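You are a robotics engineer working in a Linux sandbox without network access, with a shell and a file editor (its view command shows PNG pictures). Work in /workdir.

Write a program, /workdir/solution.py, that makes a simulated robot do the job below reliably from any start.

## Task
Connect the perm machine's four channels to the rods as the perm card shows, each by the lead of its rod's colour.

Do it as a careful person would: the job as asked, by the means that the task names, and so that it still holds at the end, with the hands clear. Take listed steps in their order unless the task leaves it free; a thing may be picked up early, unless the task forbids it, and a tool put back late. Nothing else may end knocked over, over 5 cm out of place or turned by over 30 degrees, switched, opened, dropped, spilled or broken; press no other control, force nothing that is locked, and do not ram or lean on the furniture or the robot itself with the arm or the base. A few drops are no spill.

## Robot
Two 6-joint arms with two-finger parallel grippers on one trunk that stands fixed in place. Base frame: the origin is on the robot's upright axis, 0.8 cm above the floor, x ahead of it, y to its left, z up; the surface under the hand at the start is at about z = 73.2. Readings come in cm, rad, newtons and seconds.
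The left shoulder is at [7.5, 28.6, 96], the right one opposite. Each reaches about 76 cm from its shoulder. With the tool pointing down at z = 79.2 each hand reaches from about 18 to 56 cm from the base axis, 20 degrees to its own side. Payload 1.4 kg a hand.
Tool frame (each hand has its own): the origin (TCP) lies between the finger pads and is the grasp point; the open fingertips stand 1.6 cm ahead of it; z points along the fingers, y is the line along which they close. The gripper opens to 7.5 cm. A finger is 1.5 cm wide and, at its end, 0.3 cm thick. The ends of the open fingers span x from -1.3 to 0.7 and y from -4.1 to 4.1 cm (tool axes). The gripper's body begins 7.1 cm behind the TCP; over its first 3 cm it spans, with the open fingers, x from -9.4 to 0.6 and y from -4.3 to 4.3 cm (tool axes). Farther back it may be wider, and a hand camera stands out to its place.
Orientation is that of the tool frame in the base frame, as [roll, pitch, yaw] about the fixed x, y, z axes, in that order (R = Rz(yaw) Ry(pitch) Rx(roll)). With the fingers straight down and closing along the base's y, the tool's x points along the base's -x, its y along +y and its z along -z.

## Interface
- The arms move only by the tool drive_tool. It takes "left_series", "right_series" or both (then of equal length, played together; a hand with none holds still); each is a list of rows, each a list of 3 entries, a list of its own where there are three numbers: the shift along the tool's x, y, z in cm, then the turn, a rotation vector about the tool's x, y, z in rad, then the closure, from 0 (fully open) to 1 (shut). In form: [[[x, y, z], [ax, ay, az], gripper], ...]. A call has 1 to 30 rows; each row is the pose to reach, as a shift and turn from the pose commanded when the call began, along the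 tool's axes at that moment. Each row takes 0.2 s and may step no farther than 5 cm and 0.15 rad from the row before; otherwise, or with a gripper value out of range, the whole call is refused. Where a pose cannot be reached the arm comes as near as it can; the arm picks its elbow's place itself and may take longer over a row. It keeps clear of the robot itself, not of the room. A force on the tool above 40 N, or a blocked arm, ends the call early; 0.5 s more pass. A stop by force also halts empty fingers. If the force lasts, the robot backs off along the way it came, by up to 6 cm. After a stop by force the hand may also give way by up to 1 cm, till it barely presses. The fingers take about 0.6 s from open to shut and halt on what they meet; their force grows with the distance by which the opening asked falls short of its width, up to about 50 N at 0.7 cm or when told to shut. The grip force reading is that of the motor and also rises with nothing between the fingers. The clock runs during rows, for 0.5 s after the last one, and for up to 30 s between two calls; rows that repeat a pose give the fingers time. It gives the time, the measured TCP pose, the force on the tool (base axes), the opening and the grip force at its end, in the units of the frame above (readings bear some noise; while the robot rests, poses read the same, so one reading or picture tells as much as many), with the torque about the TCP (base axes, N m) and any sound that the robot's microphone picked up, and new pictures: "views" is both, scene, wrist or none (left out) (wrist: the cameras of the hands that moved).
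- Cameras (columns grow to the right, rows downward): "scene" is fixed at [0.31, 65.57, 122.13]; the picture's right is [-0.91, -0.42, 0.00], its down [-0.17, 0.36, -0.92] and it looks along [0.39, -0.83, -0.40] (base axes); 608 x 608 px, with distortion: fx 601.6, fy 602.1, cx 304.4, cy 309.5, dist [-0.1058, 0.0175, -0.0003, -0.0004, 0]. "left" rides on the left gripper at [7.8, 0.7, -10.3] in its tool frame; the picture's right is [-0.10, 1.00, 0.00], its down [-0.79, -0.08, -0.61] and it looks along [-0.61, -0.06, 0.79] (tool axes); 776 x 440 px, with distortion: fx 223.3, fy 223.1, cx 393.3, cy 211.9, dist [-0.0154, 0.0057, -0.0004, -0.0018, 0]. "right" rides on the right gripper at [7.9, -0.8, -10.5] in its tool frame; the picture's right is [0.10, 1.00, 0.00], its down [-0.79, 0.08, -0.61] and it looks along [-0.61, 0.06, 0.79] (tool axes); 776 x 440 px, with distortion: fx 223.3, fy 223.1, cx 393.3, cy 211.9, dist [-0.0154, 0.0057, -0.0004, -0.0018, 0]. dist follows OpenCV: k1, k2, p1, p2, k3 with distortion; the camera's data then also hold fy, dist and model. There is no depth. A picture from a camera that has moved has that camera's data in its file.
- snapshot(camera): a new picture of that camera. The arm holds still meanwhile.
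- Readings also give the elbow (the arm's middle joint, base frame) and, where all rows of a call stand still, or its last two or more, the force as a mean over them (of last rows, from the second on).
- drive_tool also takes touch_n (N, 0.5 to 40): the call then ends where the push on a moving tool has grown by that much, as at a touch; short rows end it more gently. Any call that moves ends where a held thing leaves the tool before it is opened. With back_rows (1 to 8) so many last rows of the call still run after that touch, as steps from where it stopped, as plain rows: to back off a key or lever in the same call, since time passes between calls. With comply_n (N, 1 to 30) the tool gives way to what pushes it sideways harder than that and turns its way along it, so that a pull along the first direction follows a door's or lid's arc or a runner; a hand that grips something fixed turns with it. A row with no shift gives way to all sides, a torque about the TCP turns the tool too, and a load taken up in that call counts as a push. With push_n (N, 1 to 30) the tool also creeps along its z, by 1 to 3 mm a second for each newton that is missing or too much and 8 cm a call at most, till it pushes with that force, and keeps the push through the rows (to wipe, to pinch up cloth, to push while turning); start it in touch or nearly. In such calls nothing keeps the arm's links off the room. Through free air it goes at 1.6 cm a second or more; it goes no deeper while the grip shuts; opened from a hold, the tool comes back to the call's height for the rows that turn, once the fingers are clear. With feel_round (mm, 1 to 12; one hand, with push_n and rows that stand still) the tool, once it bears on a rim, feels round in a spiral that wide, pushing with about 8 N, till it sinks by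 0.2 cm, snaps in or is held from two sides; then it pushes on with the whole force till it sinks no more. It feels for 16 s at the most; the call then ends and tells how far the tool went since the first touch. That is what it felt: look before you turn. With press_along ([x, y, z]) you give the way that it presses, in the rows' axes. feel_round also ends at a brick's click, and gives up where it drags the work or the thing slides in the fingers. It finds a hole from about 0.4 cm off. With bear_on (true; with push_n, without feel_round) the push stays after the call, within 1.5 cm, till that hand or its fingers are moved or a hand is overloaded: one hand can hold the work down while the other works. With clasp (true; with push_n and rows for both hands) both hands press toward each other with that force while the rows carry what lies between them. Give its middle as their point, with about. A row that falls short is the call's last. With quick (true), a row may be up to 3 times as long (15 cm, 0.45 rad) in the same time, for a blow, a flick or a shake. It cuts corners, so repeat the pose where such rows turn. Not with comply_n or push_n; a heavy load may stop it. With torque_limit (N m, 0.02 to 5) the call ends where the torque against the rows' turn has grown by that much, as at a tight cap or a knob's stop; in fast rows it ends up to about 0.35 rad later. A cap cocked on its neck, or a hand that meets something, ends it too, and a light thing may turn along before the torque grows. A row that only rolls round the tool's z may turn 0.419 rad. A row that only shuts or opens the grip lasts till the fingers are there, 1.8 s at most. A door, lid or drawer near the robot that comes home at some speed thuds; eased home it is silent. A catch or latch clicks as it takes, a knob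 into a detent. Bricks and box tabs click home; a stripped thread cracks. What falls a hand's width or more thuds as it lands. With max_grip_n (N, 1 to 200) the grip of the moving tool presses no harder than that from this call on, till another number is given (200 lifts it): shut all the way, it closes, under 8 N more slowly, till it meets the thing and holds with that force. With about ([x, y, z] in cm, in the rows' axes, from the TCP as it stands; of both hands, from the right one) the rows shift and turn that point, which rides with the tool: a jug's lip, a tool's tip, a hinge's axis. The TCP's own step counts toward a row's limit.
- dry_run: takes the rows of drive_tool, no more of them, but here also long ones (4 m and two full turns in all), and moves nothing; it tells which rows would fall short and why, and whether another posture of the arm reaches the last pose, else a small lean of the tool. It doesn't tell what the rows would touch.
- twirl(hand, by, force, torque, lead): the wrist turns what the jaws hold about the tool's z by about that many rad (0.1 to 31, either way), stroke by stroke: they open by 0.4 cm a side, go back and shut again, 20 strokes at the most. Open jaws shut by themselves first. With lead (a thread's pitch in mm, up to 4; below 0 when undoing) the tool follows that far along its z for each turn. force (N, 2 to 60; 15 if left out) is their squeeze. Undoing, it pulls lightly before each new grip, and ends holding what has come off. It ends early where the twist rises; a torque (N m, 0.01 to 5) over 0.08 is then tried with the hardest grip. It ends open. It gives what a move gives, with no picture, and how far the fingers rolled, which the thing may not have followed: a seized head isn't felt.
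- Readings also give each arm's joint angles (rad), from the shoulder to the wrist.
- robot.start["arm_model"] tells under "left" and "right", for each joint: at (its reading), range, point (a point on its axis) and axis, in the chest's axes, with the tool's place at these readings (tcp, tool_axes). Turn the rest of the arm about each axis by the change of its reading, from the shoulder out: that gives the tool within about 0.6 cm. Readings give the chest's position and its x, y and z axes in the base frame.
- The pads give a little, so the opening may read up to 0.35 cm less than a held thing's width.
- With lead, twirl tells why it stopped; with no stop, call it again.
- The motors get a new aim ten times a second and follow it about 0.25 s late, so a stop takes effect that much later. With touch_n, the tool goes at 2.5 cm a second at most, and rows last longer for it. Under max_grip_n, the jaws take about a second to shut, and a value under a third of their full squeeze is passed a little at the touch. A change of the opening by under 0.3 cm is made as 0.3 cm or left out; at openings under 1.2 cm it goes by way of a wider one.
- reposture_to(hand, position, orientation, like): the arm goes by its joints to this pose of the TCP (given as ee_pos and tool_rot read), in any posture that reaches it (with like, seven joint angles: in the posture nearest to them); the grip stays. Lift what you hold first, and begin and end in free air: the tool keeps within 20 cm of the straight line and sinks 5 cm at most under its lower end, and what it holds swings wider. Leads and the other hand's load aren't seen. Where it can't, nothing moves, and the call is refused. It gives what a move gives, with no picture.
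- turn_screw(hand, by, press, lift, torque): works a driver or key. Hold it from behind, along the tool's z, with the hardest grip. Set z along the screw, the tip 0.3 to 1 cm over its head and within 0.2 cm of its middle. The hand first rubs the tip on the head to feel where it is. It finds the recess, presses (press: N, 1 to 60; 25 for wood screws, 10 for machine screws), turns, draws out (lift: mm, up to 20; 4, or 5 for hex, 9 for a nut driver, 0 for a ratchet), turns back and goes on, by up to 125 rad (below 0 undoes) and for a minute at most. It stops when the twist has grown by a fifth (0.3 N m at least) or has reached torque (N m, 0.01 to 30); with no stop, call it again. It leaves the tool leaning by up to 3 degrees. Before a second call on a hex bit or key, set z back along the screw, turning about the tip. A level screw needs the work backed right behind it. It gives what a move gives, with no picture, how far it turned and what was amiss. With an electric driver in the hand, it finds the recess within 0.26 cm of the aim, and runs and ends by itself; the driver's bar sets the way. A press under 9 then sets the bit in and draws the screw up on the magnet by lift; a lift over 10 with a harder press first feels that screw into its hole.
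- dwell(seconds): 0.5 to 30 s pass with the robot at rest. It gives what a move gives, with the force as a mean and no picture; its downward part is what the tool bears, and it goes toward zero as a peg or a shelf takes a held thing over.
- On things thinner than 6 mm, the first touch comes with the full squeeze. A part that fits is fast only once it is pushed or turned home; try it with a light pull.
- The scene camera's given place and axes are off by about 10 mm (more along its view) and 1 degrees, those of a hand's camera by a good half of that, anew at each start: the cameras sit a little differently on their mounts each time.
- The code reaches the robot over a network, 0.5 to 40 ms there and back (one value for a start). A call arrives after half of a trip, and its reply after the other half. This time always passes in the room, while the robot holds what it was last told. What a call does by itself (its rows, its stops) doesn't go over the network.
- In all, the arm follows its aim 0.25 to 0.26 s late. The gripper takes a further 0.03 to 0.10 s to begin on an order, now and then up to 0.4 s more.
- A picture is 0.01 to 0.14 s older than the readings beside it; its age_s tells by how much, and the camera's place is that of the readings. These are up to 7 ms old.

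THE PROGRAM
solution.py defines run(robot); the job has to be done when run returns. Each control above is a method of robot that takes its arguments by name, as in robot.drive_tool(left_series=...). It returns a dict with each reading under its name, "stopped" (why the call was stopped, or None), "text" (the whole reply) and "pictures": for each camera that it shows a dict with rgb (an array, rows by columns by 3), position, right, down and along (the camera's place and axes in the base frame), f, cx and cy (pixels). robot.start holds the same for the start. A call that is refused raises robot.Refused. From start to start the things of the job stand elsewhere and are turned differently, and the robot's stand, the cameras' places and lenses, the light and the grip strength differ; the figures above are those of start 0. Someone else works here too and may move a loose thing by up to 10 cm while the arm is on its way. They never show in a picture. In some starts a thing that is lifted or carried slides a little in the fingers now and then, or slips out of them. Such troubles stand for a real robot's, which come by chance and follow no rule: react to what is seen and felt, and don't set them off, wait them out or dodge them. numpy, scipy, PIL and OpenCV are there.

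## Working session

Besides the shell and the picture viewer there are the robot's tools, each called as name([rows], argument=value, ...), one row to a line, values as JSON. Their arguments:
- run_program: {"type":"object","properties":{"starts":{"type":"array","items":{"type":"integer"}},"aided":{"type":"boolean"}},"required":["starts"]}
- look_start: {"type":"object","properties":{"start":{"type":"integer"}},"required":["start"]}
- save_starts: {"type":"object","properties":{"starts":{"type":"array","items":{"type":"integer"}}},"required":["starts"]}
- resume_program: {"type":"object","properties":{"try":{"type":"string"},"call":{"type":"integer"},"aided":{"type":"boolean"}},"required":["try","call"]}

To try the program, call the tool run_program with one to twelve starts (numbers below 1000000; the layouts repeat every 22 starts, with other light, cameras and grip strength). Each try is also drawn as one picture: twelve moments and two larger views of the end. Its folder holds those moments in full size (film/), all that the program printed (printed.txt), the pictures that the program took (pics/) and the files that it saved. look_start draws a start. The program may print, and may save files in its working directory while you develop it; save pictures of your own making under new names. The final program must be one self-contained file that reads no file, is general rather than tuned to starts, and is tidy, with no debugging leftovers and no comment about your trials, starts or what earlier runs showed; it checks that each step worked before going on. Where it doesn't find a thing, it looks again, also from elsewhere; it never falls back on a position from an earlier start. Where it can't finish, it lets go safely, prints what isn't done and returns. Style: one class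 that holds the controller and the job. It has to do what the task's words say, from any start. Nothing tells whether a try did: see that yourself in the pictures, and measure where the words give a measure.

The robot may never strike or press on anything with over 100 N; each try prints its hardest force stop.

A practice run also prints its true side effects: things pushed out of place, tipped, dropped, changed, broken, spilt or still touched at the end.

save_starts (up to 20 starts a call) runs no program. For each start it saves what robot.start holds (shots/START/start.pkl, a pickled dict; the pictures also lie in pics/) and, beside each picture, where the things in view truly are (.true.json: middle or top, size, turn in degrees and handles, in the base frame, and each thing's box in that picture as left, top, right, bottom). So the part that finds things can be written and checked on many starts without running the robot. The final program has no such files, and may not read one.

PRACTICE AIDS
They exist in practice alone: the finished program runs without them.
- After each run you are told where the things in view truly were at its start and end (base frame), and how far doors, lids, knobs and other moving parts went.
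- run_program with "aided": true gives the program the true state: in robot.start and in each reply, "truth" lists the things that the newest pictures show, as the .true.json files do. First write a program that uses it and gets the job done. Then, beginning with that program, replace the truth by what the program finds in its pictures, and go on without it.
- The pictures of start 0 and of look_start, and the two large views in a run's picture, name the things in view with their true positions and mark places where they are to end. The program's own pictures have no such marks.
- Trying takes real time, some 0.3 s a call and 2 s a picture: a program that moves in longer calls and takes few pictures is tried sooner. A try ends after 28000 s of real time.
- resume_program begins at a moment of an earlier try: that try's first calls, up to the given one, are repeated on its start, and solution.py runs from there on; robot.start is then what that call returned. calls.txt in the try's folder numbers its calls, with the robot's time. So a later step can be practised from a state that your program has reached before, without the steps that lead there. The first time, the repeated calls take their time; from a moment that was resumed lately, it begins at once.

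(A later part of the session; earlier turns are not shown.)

run_program(starts=[506,507,508,509,510,511,512,513,514,515,516])

```text
start 506: the program ran to its end; ended at 673 s after 371 calls; force stops 0; side effects: none; picture: runs/054_start506/film.png
truly, at the start (base frame, cm): red lead middle [31.9, -18.0, 74.9]; red plug middle [28.3, 5.0, 75.3], turned -171.0 degrees; red plug middle [35.2, -41.0, 75.3], turned -171.0 degrees; blue lead middle [33.8, -3.5, 74.9]; blue plug middle [30.8, 19.6, 75.3], turned -173.0 degrees; blue plug middle [36.6, -26.6, 75.3], turned -173.0 degrees; yellow lead middle [45.5, -21.0, 74.9]; yellow plug middle [38.6, 1.2, 75.4], turned -163.0 degrees; yellow plug middle [52.3, -43.3, 75.3], turned -163.0 degrees; green lead middle [40.8, -8.8, 74.9]; green plug middle [37.8, 14.3, 75.3], turned -173.0 degrees; green plug middle [43.4, -32.0, 75.3], turned -173.0 degrees; perm machine middle [52.7, 3.3, 80.5], turned -81.0 degrees; perm rod holder middle [54.0, -22.1, 78.1], turned -85.0 degrees
truly, at the end (base frame, cm): red lead middle [35.7, -13.8, 76.6]; red plug middle [46.8, -4.9, 78.8], turned 99.0 degrees; red plug middle [48.6, -20.0, 78.8], turned -86.0 degrees; blue lead middle [38.6, -8.7, 77.3]; blue plug middle [44.6, 9.3, 78.9], turned 99.0 degrees; blue plug middle [48.9, -24.8, 78.8], turned -86.0 degrees; yellow lead middle [37.9, -15.9, 76.2]; yellow plug middle [46.1, -0.2, 78.8], turned 99.0 degrees; yellow plug middle [49.2, -29.6, 78.8], turned -86.0 degrees; green lead middle [35.3, -7.2, 76.7]; green plug middle [45.3, 4.6, 78.8], turned 99.0 degrees; green plug middle [48.2, -15.2, 78.8], turned -86.0 degrees
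Done: the four channels are connected to the rods as the card shows.

start 507: the program ran to its end; ended at 788 s after 435 calls; force stops 0; side effects: none; picture: runs/054_start507/film.png
truly, at the start (base frame, cm): red lead middle [28.6, -1.0, 73.5]; red plug middle [24.9, 22.0, 73.9], turned -171.0 degrees; red plug middle [32.2, -24.1, 73.9], turned -171.0 degrees; blue lead middle [34.0, -4.5, 73.5]; blue plug middle [30.3, 18.5, 73.9], turned -171.0 degrees; blue plug middle [37.4, -27.5, 73.9], turned -171.0 degrees; yellow lead middle [44.7, -15.7, 73.6]; yellow plug middle [36.9, 6.0, 73.9], turned -155.0 degrees; yellow plug middle [53.1, -37.1, 73.9], turned -160.0 degrees; green lead middle [39.3, 1.2, 73.5]; green plug middle [33.6, 23.6, 73.9], turned -160.0 degrees; green plug middle [45.0, -21.3, 74.1], turned -161.0 degrees; perm machine middle [52.9, 7.7, 79.0], turned -83.0 degrees; perm rod holder middle [56.0, -17.1, 76.5], turned -83.0 degrees
truly, at the end (base frame, cm): red lead middle [35.6, -9.3, 75.2]; red plug middle [46.7, -0.3, 77.4], turned 97.0 degrees; red plug middle [48.5, -15.7, 77.4], turned -83.0 degrees; blue lead middle [39.0, -4.2, 76.0]; blue plug middle [44.9, 14.0, 77.4], turned 98.0 degrees; blue plug middle [49.0, -20.4, 77.4], turned -83.0 degrees; yellow lead middle [38.2, -11.7, 75.3]; yellow plug middle [46.1, 4.5, 77.4], turned 97.0 degrees; yellow plug middle [49.6, -25.2, 77.4], turned -84.0 degrees; green lead middle [35.4, -1.7, 74.9]; green plug middle [45.5, 9.2, 77.4], turned 97.0 degrees; green plug middle [48.0, -10.9, 77.4], turned -83.0 degrees
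Done: the four channels are connected to the rods as the card shows.

start 508: the program ran to its end; ended at 698 s after 388 calls; force stops 0; side effects: none; picture: runs/054_start508/film.png
truly, at the start (base frame, cm): red lead middle [37.6, -15.9, 75.1]; red plug middle [40.0, 7.2, 75.5], turned 174.0 degrees; red plug middle [35.0, -39.1, 75.5], turned 174.0 degrees; blue lead middle [46.6, 1.0, 75.1]; blue plug middle [53.3, 23.3, 75.5], turned 164.0 degrees; blue plug middle [39.8, -21.2, 75.5], turned 164.0 degrees; yellow lead middle [44.5, -1.3, 75.3]; yellow plug middle [45.7, 20.9, 75.5], turned 154.0 degrees; yellow plug middle [45.5, -23.7, 75.6], turned 164.0 degrees; green lead middle [47.9, -9.1, 75.2]; green plug middle [47.1, 14.0, 75.6], turned -172.0 degrees; green plug middle [46.8, -32.4, 75.5], turned 179.0 degrees; perm rod holder middle [58.9, -23.6, 78.2], turned -92.0 degrees; perm machine middle [62.4, 0.7, 80.7], turned -90.0 degrees
truly, at the end (base frame, cm): red lead middle [42.6, -12.7, 77.0]; red plug middle [55.2, -6.5, 79.0], turned 90.0 degrees; red plug middle [54.4, -20.5, 79.0], turned -95.0 degrees; blue lead middle [46.0, -8.7, 76.9]; blue plug middle [55.2, 7.9, 79.0], turned 91.0 degrees; blue plug middle [54.0, -25.3, 79.0], turned -96.0 degrees; yellow lead middle [44.9, -15.0, 76.9]; yellow plug middle [55.2, -1.7, 79.0], turned 90.0 degrees; yellow plug middle [53.5, -30.1, 79.0], turned -95.0 degrees; green lead middle [43.3, -5.9, 76.6]; green plug middle [55.2, 3.1, 79.0], turned 90.0 degrees; green plug middle [54.9, -15.7, 79.0], turned -95.0 degrees
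Done: the four channels are connected to the rods as the card shows.

start 509: the program ran to its end; ended at 858 s after 457 calls; force stops 0; side effects: none; picture: runs/054_start509/film.png
truly, at the start (base frame, cm): red lead middle [35.3, -5.0, 74.6]; red plug middle [33.9, 17.6, 74.8], turned -160.0 degrees; red plug middle [33.2, -28.1, 74.8], turned -178.0 degrees; blue lead middle [33.0, 10.1, 74.4]; blue plug middle [30.5, 33.0, 74.8], turned -174.0 degrees; blue plug middle [35.5, -12.7, 74.8], turned 176.0 degrees; yellow lead middle [37.5, 1.1, 74.4]; yellow plug middle [35.4, 24.3, 74.8], turned -175.0 degrees; yellow plug middle [39.3, -22.1, 74.8], turned -175.0 degrees; green lead middle [44.4, 2.0, 74.4]; green plug middle [42.2, 25.2, 74.8], turned -175.0 degrees; green plug middle [46.4, -21.2, 74.8], turned -175.0 degrees; perm machine middle [55.5, 8.3, 80.0], turned -90.0 degrees; perm rod holder middle [56.4, -15.2, 77.5], turned -91.0 degrees
truly, at the end (base frame, cm): red lead middle [36.9, -6.6, 76.1]; red plug middle [48.2, 1.1, 78.3], turned 90.0 degrees; red plug middle [49.8, -13.1, 78.3], turned -89.0 degrees; blue lead middle [40.5, -1.2, 76.5]; blue plug middle [48.3, 15.4, 78.4], turned 91.0 degrees; blue plug middle [49.9, -17.8, 78.3], turned -90.0 degrees; yellow lead middle [39.8, -7.3, 76.0]; yellow plug middle [48.3, 5.9, 78.3], turned 89.0 degrees; yellow plug middle [50.0, -22.7, 78.3], turned -90.0 degrees; green lead middle [38.1, -1.7, 76.2]; green plug middle [48.3, 10.7, 78.3], turned 90.0 degrees; green plug middle [49.7, -8.3, 78.3], turned -89.0 degrees
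Done: the four channels are connected to the rods as the card shows.

start 510: the program ran to its end; ended at 805 s after 451 calls; force stops 0; side effects: none; picture: runs/054_start510/film.png
truly, at the start (base frame, cm): red lead middle [34.8, -2.5, 73.7]; red plug middle [32.2, 20.5, 74.1], turned -170.0 degrees; red plug middle [36.2, -25.8, 74.1], turned -175.0 degrees; blue lead middle [33.8, 14.3, 73.7]; blue plug middle [36.2, 37.5, 74.1], turned 173.0 degrees; blue plug middle [31.0, -8.8, 74.1], turned 174.0 degrees; yellow lead middle [40.0, 6.3, 73.7]; yellow plug middle [37.8, 29.5, 74.1], turned -175.0 degrees; yellow plug middle [42.0, -16.9, 74.1], turned -175.0 degrees; green lead middle [45.8, 9.8, 73.7]; green plug middle [44.5, 33.0, 74.1], turned -177.0 degrees; green plug middle [46.9, -13.5, 74.1], turned -177.0 degrees; perm machine middle [54.8, 20.2, 79.2], turned -82.0 degrees; perm rod holder middle [55.7, -5.8, 76.7], turned -93.0 degrees
truly, at the end (base frame, cm): red lead middle [37.7, 2.5, 75.2]; red plug middle [49.2, 11.7, 77.6], turned 100.0 degrees; red plug middle [50.0, -4.1, 77.6], turned -88.0 degrees; blue lead middle [40.3, 7.7, 76.3]; blue plug middle [46.7, 25.9, 77.6], turned 101.0 degrees; blue plug middle [50.2, -8.8, 77.6], turned -89.0 degrees; yellow lead middle [39.5, 0.7, 76.0]; yellow plug middle [48.4, 16.5, 77.6], turned 100.0 degrees; yellow plug middle [50.3, -13.6, 77.6], turned -88.0 degrees; green lead middle [37.3, 9.4, 75.3]; green plug middle [47.5, 21.2, 77.6], turned 100.0 degrees; green plug middle [49.9, 0.7, 77.6], turned -88.0 degrees; perm machine middle [55.0, 20.1, 79.2], turned -80.0 degrees
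The green lead: the plug doesn't show between the fingers.
Done: the four channels are connected to the rods as the card shows.

start 511: the program ran to its end; ended at 741 s after 403 calls; force stops 0; side effects: none; picture: runs/054_start511/film.png
truly, at the start (base frame, cm): red lead middle [36.1, -5.5, 74.9]; red plug middle [32.1, 17.5, 75.3], turned -170.0 degrees; red plug middle [39.8, -28.5, 75.3], turned -170.0 degrees; blue lead middle [38.1, 10.3, 74.9]; blue plug middle [39.5, 33.6, 75.3], turned 178.0 degrees; blue plug middle [35.9, -12.9, 75.3], turned 176.0 degrees; yellow lead middle [43.3, -5.0, 74.9]; yellow plug middle [41.1, 18.2, 75.3], turned -175.0 degrees; yellow plug middle [45.3, -28.2, 75.3], turned -175.0 degrees; green lead middle [44.7, 10.0, 74.9]; green plug middle [43.6, 33.2, 75.3], turned -177.0 degrees; green plug middle [45.7, -13.3, 75.3], turned -177.0 degrees; perm machine middle [55.5, 15.8, 80.4], turned -85.0 degrees; perm rod holder middle [54.3, -9.8, 77.9], turned -87.0 degrees
truly, at the end (base frame, cm): red lead middle [37.3, -0.3, 76.6]; red plug middle [48.9, 8.0, 78.8], turned 95.0 degrees; red plug middle [49.7, -7.3, 78.8], turned -89.0 degrees; blue lead middle [40.5, 4.6, 77.2]; blue plug middle [47.7, 22.3, 78.8], turned 96.0 degrees; blue plug middle [49.9, -12.1, 78.8], turned -90.0 degrees; yellow lead middle [39.4, -2.8, 76.5]; yellow plug middle [48.5, 12.7, 78.8], turned 95.0 degrees; yellow plug middle [49.9, -16.9, 78.8], turned -89.0 degrees; green lead middle [37.6, 8.0, 76.5]; green plug middle [48.1, 17.5, 78.8], turned 96.0 degrees; green plug middle [49.7, -2.5, 78.8], turned -89.0 degrees
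Done: the four channels are connected to the rods as the card shows.

start 512: the program ran to its end; ended at 853 s after 454 calls; force stops 1, the hardest at 40 N; side effects: none; picture: runs/054_start512/film.png
truly, at the start (base frame, cm): red lead middle [40.9, -14.2, 73.7]; red plug middle [31.9, 6.4, 74.1], turned -138.0 degrees; red plug middle [43.7, -37.1, 74.1], turned -174.0 degrees; blue lead middle [36.1, 7.7, 73.7]; blue plug middle [32.4, 30.7, 74.1], turned -171.0 degrees; blue plug middle [39.6, -15.4, 74.1], turned -171.0 degrees; yellow lead middle [41.3, -2.4, 73.7]; yellow plug middle [36.5, 20.2, 74.1], turned -172.0 degrees; yellow plug middle [44.5, -24.7, 74.1], turned 170.0 degrees; green lead middle [46.9, 1.9, 73.7]; green plug middle [46.4, 25.2, 74.1], turned -179.0 degrees; green plug middle [47.1, -21.4, 74.1], turned -179.0 degrees; perm machine middle [54.3, 10.7, 79.2], turned -82.0 degrees; perm rod holder middle [56.7, -14.6, 76.7], turned -83.0 degrees
truly, at the end (base frame, cm): red lead middle [38.5, -8.2, 75.5]; red plug middle [48.2, 2.6, 77.6], turned 98.0 degrees; red plug middle [51.6, -12.7, 77.6], turned -83.0 degrees; blue lead middle [41.3, -1.5, 76.4]; blue plug middle [46.2, 16.8, 77.6], turned 99.0 degrees; blue plug middle [52.2, -17.5, 77.6], turned -84.0 degrees; yellow lead middle [40.8, -8.3, 75.6]; yellow plug middle [47.5, 7.3, 77.6], turned 98.0 degrees; yellow plug middle [52.8, -22.2, 77.6], turned -83.0 degrees; green lead middle [37.5, 0.6, 75.3]; green plug middle [46.8, 12.1, 77.6], turned 98.0 degrees; green plug middle [51.0, -7.9, 77.6], turned -83.0 degrees
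The green lead: the plug can't be taken as it lies.
Done: the four channels are connected to the rods as the card shows.

start 513: the program ran to its end; ended at 708 s after 387 calls; force stops 0; side effects: none; picture: runs/054_start513/film.png
truly, at the start (base frame, cm): red lead middle [31.2, -16.1, 73.5]; red plug middle [30.8, 7.2, 74.0], turned -179.0 degrees; red plug middle [31.4, -39.4, 74.0], turned -179.0 degrees; blue lead middle [37.7, -2.2, 73.5]; blue plug middle [39.4, 21.1, 74.0], turned 176.0 degrees; blue plug middle [35.7, -25.4, 74.0], turned 176.0 degrees; yellow lead middle [44.5, -2.3, 73.5]; yellow plug middle [50.0, 20.4, 74.0], turned 169.0 degrees; yellow plug middle [40.3, -25.1, 74.0], turned 179.0 degrees; green lead middle [44.8, 1.7, 73.6]; green plug middle [42.8, 24.8, 74.0], turned 180.0 degrees; green plug middle [45.3, -21.2, 74.0], turned 167.0 degrees; perm rod holder middle [54.5, -22.5, 76.6], turned -87.0 degrees; perm machine middle [54.2, 2.1, 79.1], turned -91.0 degrees
truly, at the end (base frame, cm): red lead middle [35.7, -12.3, 75.3]; red plug middle [46.9, -5.0, 77.4], turned 89.0 degrees; red plug middle [48.6, -19.7, 77.4], turned -91.0 degrees; blue lead middle [39.8, -7.6, 75.1]; blue plug middle [47.1, 9.4, 77.4], turned 90.0 degrees; blue plug middle [48.5, -24.5, 77.5], turned -91.0 degrees; yellow lead middle [38.3, -13.7, 75.0]; yellow plug middle [47.0, -0.2, 77.4], turned 89.0 degrees; yellow plug middle [48.4, -29.3, 77.5], turned -92.0 degrees; green lead middle [37.2, -8.1, 75.2]; green plug middle [47.1, 4.6, 77.4], turned 89.0 degrees; green plug middle [48.8, -14.9, 77.4], turned -91.0 degrees; perm rod holder middle [55.8, -22.3, 76.6], turned -91.0 degrees
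Done: the four channels are connected to the rods as the card shows.

start 514: the program ran to its end; ended at 851 s after 458 calls; force stops 0; side effects: none; picture: runs/054_start514/film.png
truly, at the start (base frame, cm): red lead middle [35.3, 12.7, 73.6]; red plug middle [32.3, 35.8, 74.1], turned -173.0 degrees; red plug middle [38.1, -10.4, 74.1], turned -173.0 degrees; blue lead middle [45.2, 19.3, 73.8]; blue plug middle [45.7, 42.4, 74.1], turned 180.0 degrees; blue plug middle [44.6, -3.8, 74.1], turned 175.0 degrees; yellow lead middle [45.1, 8.6, 73.8]; yellow plug middle [44.0, 31.5, 74.1], turned -171.0 degrees; yellow plug middle [46.5, -14.4, 74.1], turned -179.0 degrees; green lead middle [45.3, 15.5, 73.7]; green plug middle [41.3, 38.4, 74.1], turned -174.0 degrees; green plug middle [49.5, -7.3, 74.1], turned -169.0 degrees; perm machine middle [58.5, 22.8, 79.2], turned -77.0 degrees; perm rod holder middle [60.1, -2.8, 76.7], turned -83.0 degrees
truly, at the end (base frame, cm): red lead middle [42.5, 4.8, 75.4]; red plug middle [53.3, 14.7, 77.5], turned 101.0 degrees; red plug middle [55.4, -0.9, 77.5], turned -83.0 degrees; blue lead middle [45.9, 10.2, 75.2]; blue plug middle [50.6, 28.8, 77.5], turned 102.0 degrees; blue plug middle [56.0, -5.7, 77.5], turned -84.0 degrees; yellow lead middle [46.6, 4.8, 75.2]; yellow plug middle [52.3, 19.4, 77.5], turned 101.0 degrees; yellow plug middle [56.6, -10.5, 77.5], turned -84.0 degrees; green lead middle [43.6, 9.5, 75.5]; green plug middle [51.5, 24.1, 77.6], turned 101.0 degrees; green plug middle [54.8, 3.8, 77.5], turned -83.0 degrees; perm machine middle [59.0, 23.1, 79.2], turned -79.0 degrees
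The green lead: the plug can't be taken as it lies.
Done: the four channels are connected to the rods as the card shows.

start 515: the program ran to its end; ended at 658 s after 374 calls; force stops 0; side effects: none; picture: runs/054_start515/film.png
truly, at the start (base frame, cm): red lead middle [36.5, -10.9, 73.3]; red plug middle [37.0, 12.4, 73.7], turned 178.0 degrees; red plug middle [35.5, -34.2, 73.7], turned 177.0 degrees; blue lead middle [34.0, -1.9, 73.3]; blue plug middle [33.2, 21.4, 73.7], turned -176.0 degrees; blue plug middle [33.7, -25.2, 73.7], turned 179.0 degrees; yellow lead middle [39.2, 2.9, 73.3]; yellow plug middle [38.1, 26.1, 73.7], turned -177.0 degrees; yellow plug middle [40.1, -20.4, 73.7], turned -177.0 degrees; green lead middle [44.2, -1.2, 73.3]; green plug middle [42.4, 22.0, 73.7], turned -176.0 degrees; green plug middle [45.9, -24.5, 73.7], turned -176.0 degrees; perm machine middle [57.5, 4.3, 78.9], turned -87.0 degrees; perm rod holder middle [56.3, -19.9, 76.4], turned -98.0 degrees
truly, at the end (base frame, cm): red lead middle [38.7, -10.6, 75.2]; red plug middle [50.7, -3.2, 77.2], turned 93.0 degrees; red plug middle [50.9, -17.9, 77.2], turned -92.0 degrees; blue lead middle [41.8, -6.0, 75.8]; blue plug middle [50.0, 11.1, 77.2], turned 94.0 degrees; blue plug middle [50.7, -22.7, 77.2], turned -93.0 degrees; yellow lead middle [40.8, -11.5, 75.3]; yellow plug middle [50.5, 1.5, 77.2], turned 93.0 degrees; yellow plug middle [50.5, -27.5, 77.2], turned -43.0 degrees; green lead middle [40.1, -6.7, 75.0]; green plug middle [50.2, 6.3, 77.2], turned 93.0 degrees; green plug middle [51.1, -13.2, 77.2], turned -92.0 degrees
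Done: the four channels are connected to the rods as the card shows.

start 516: the program ran to its end; ended at 770 s after 418 calls; force stops 0; side effects: none; picture: runs/054_start516/film.png
truly, at the start (base frame, cm): red lead middle [37.5, -19.3, 73.4]; red plug middle [35.3, 3.9, 73.9], turned -175.0 degrees; red plug middle [39.6, -42.5, 73.9], turned -175.0 degrees; blue lead middle [42.9, -3.2, 73.7]; blue plug middle [43.6, 19.8, 73.9], turned 168.0 degrees; blue plug middle [47.6, -25.8, 74.0], turned -163.0 degrees; yellow lead middle [41.5, -10.4, 73.5]; yellow plug middle [44.0, 12.4, 73.9], turned -175.0 degrees; yellow plug middle [37.7, -33.3, 73.9], turned 173.0 degrees; green lead middle [46.6, -1.3, 73.4]; green plug middle [47.3, 22.0, 73.9], turned 178.0 degrees; green plug middle [45.7, -24.5, 73.9], turned 177.0 degrees; perm rod holder middle [58.0, -23.5, 76.5], turned -94.0 degrees; perm machine middle [58.1, -0.3, 79.0], turned -88.0 degrees
truly, at the end (base frame, cm): red lead middle [39.4, -12.0, 74.9]; red plug middle [51.1, -7.5, 77.4], turned 91.0 degrees; red plug middle [51.0, -20.6, 77.4], turned -94.0 degrees; blue lead middle [41.9, -8.8, 75.2]; blue plug middle [50.9, 6.8, 77.4], turned 92.0 degrees; blue plug middle [50.7, -25.4, 77.4], turned -95.0 degrees; yellow lead middle [41.2, -15.0, 75.0]; yellow plug middle [51.0, -2.7, 77.4], turned 91.0 degrees; yellow plug middle [50.4, -30.2, 77.4], turned -94.0 degrees; green lead middle [40.4, -8.0, 75.0]; green plug middle [50.9, 2.1, 77.4], turned 91.0 degrees; green plug middle [51.5, -15.8, 77.4], turned -94.0 degrees; perm rod holder middle [58.1, -23.6, 76.5], turned -94.0 degrees
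Done: the four channels are connected to the rods as the card shows.
```

View /workdir/runs/053_start505/film.png

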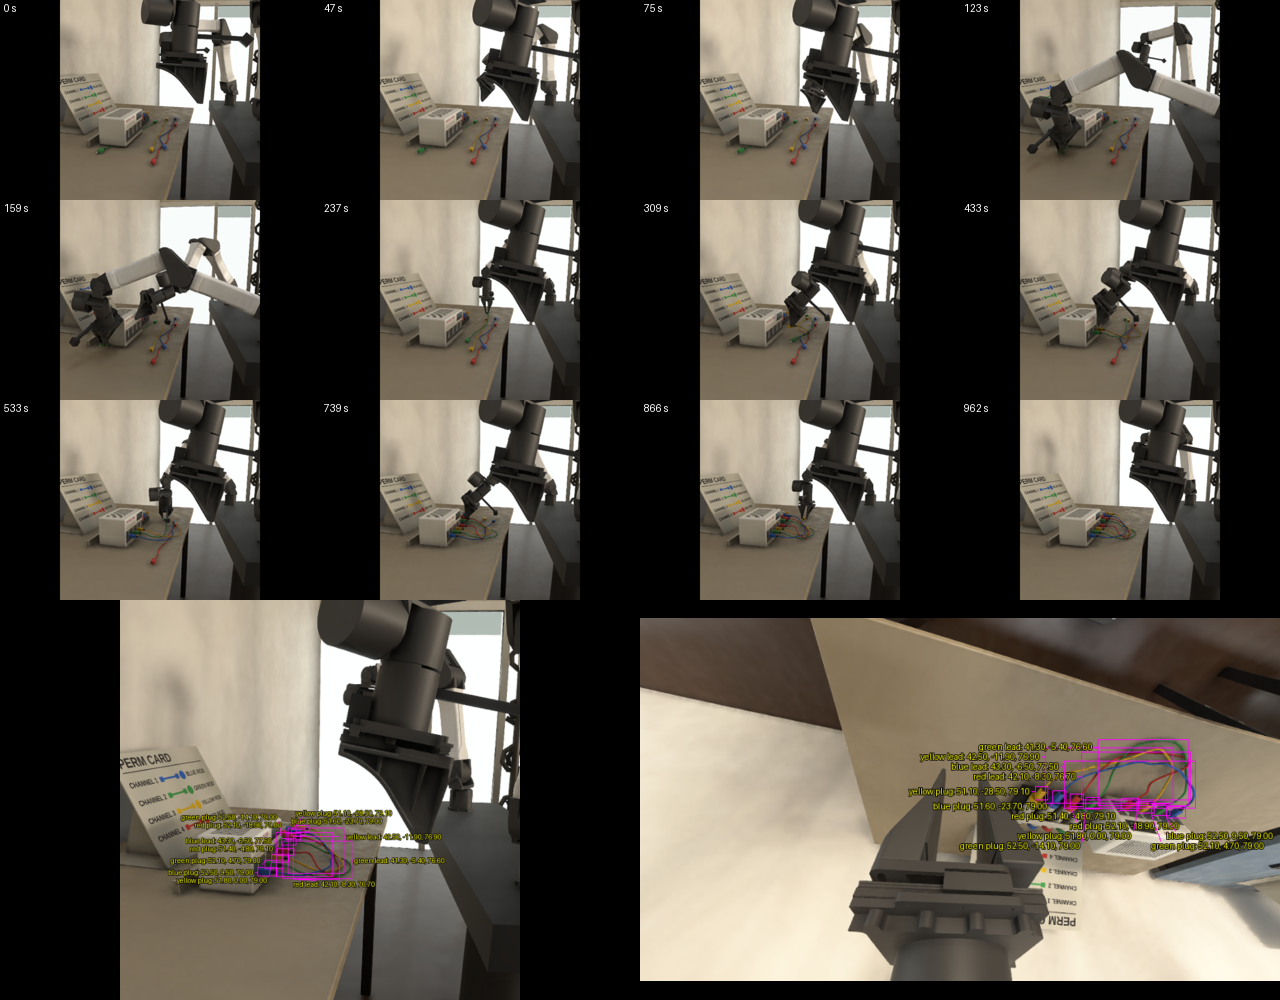

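```bash
cd /workdir; ls runs/054_start512 | head; grep -viE "^[0-9]+ [0-9.]+ s (drive_tool|snapshot)$" runs/054_start512/calls.txt | head; echo ---; grep -viE "^[0-9]+ [0-9.]+ s (drive_tool|snapshot)$" runs/053_start501/calls.txt | head; echo; grep -h "lead:" runs/053_*/printed.txt runs/054_*/printed.txt; cat dev/sheet.py dev/pick.py; cmp solution.py dev/final_v9.py && echo same
```

```text
calls.txt
film
film.png
pics
printed.txt
solution.py
---

The green lead: the plug has to be taken again in a clear place.
The green lead: the plug has to be taken again in a clear place.
The green lead: the plug didn't get to its place.
The blue lead: something is in the hand's way.
The green lead: the plug doesn't show between the fingers.
The green lead: the plug can't be taken as it lies.
The green lead: the plug can't be taken as it lies.
import sys,glob,os
from PIL import Image, ImageDraw
d,lo,hi=sys.argv[1],int(sys.argv[2]),int(sys.argv[3])
snaps=[l.split() for l in open(f'/workdir/runs/{d}/calls.txt') if 'snapshot' in l]
pics=[p for p in sorted(glob.glob(f'/workdir/runs/{d}/pics/*.png'),key=lambda p:int(os.path.basename(p).split('_')[0])) if not os.path.basename(p).startswith('000')]
print(len(snaps),len(pics))
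sel=[(s,p) for s,p in zip(snaps,pics) if lo<=int(s[0])<=hi]
cols=int(sys.argv[4]) if len(sys.argv)>4 else 3
w=1560//cols; h=int(w*440/776)
out=Image.new('RGB',(w*cols,h*((len(sel)+cols-1)//cols)))
for k,(s,p) in enumerate(sel):
    im=Image.open(p).convert('RGB').rotate(180).resize((w,h),Image.LANCZOS)
    ImageDraw.Draw(im).text((4,4),f'c{s[0]} {s[1]}s',fill=(0,255,255))
    out.paste(im,((k%cols)*w,(k//cols)*h))
out.save('/workdir/v/a.png')
import sys,glob,os
from PIL import Image, ImageDraw
d=sys.argv[1]; cols=int(sys.argv[2]); want=sys.argv[3:]
snaps=[l.split() for l in open(f'/workdir/runs/{d}/calls.txt') if 'snapshot' in l]
pics=[p for p in sorted(glob.glob(f'/workdir/runs/{d}/pics/*.png'),key=lambda p:int(os.path.basename(p).split('_')[0])) if not os.path.basename(p).startswith('000')]
by={s[0]:p for s,p in zip(snaps,pics)}
w=1560//cols; h=int(w*440/776)
out=Image.new('RGB',(w*cols,h*((len(want)+cols-1)//cols)))
for k,c in enumerate(want):
    n=min(by,key=lambda x:abs(int(x)-int(c.rstrip('z'))))
    im=Image.open(by[n]).convert('RGB').rotate(180)
    if c.endswith('z'): im=im.crop((250,180,520,333))
    im=im.resize((w,h),Image.LANCZOS)
    ImageDraw.Draw(im).text((4,4),f'c{n}',fill=(255,0,255))
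    out.paste(im,((k%cols)*w,(k//cols)*h))
out.save('/workdir/v/a.png')
same
```

View /workdir/runs/054_start512/film.png

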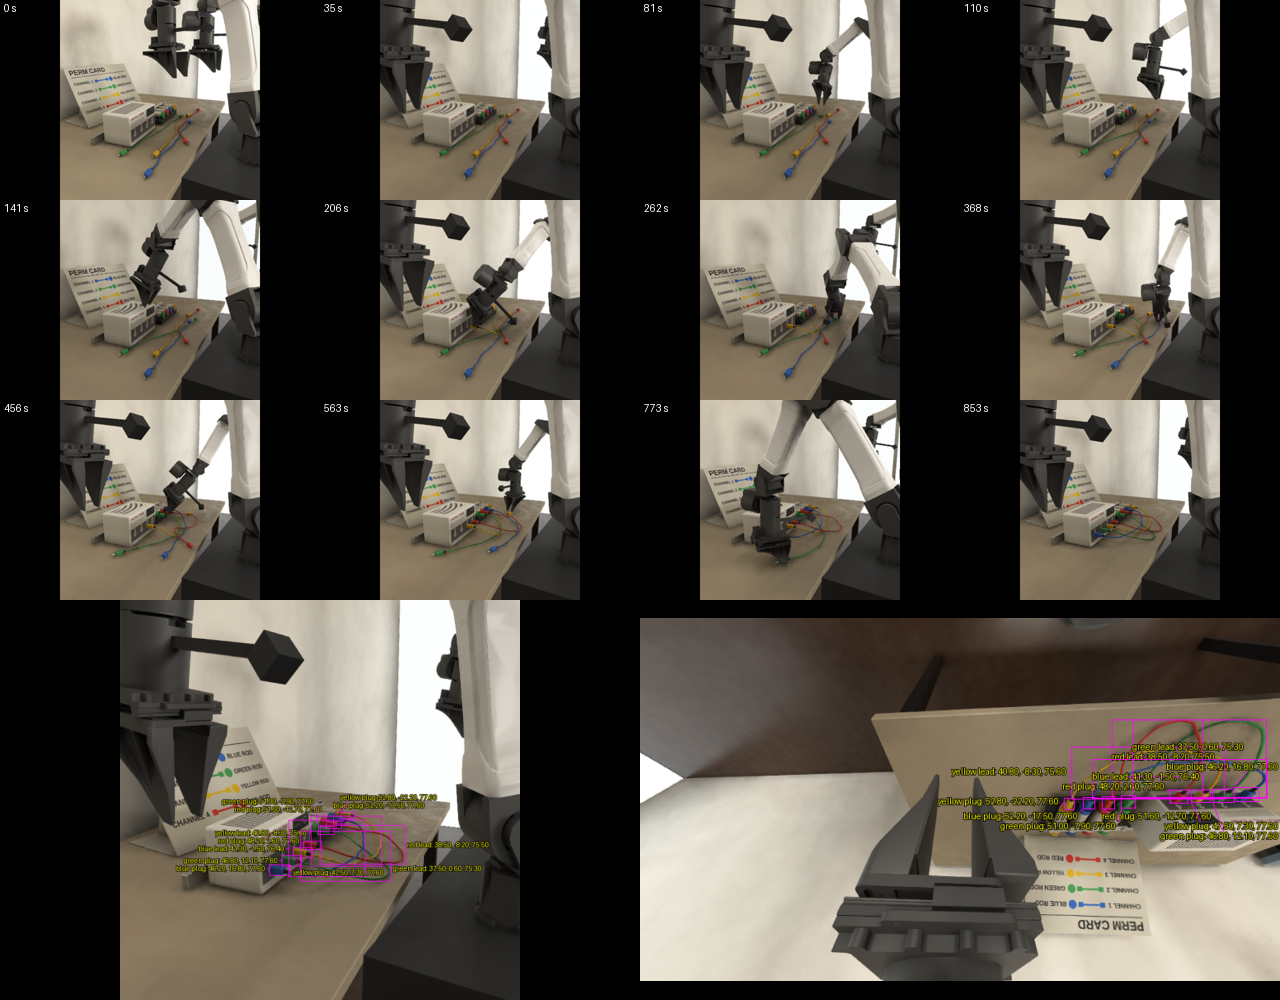

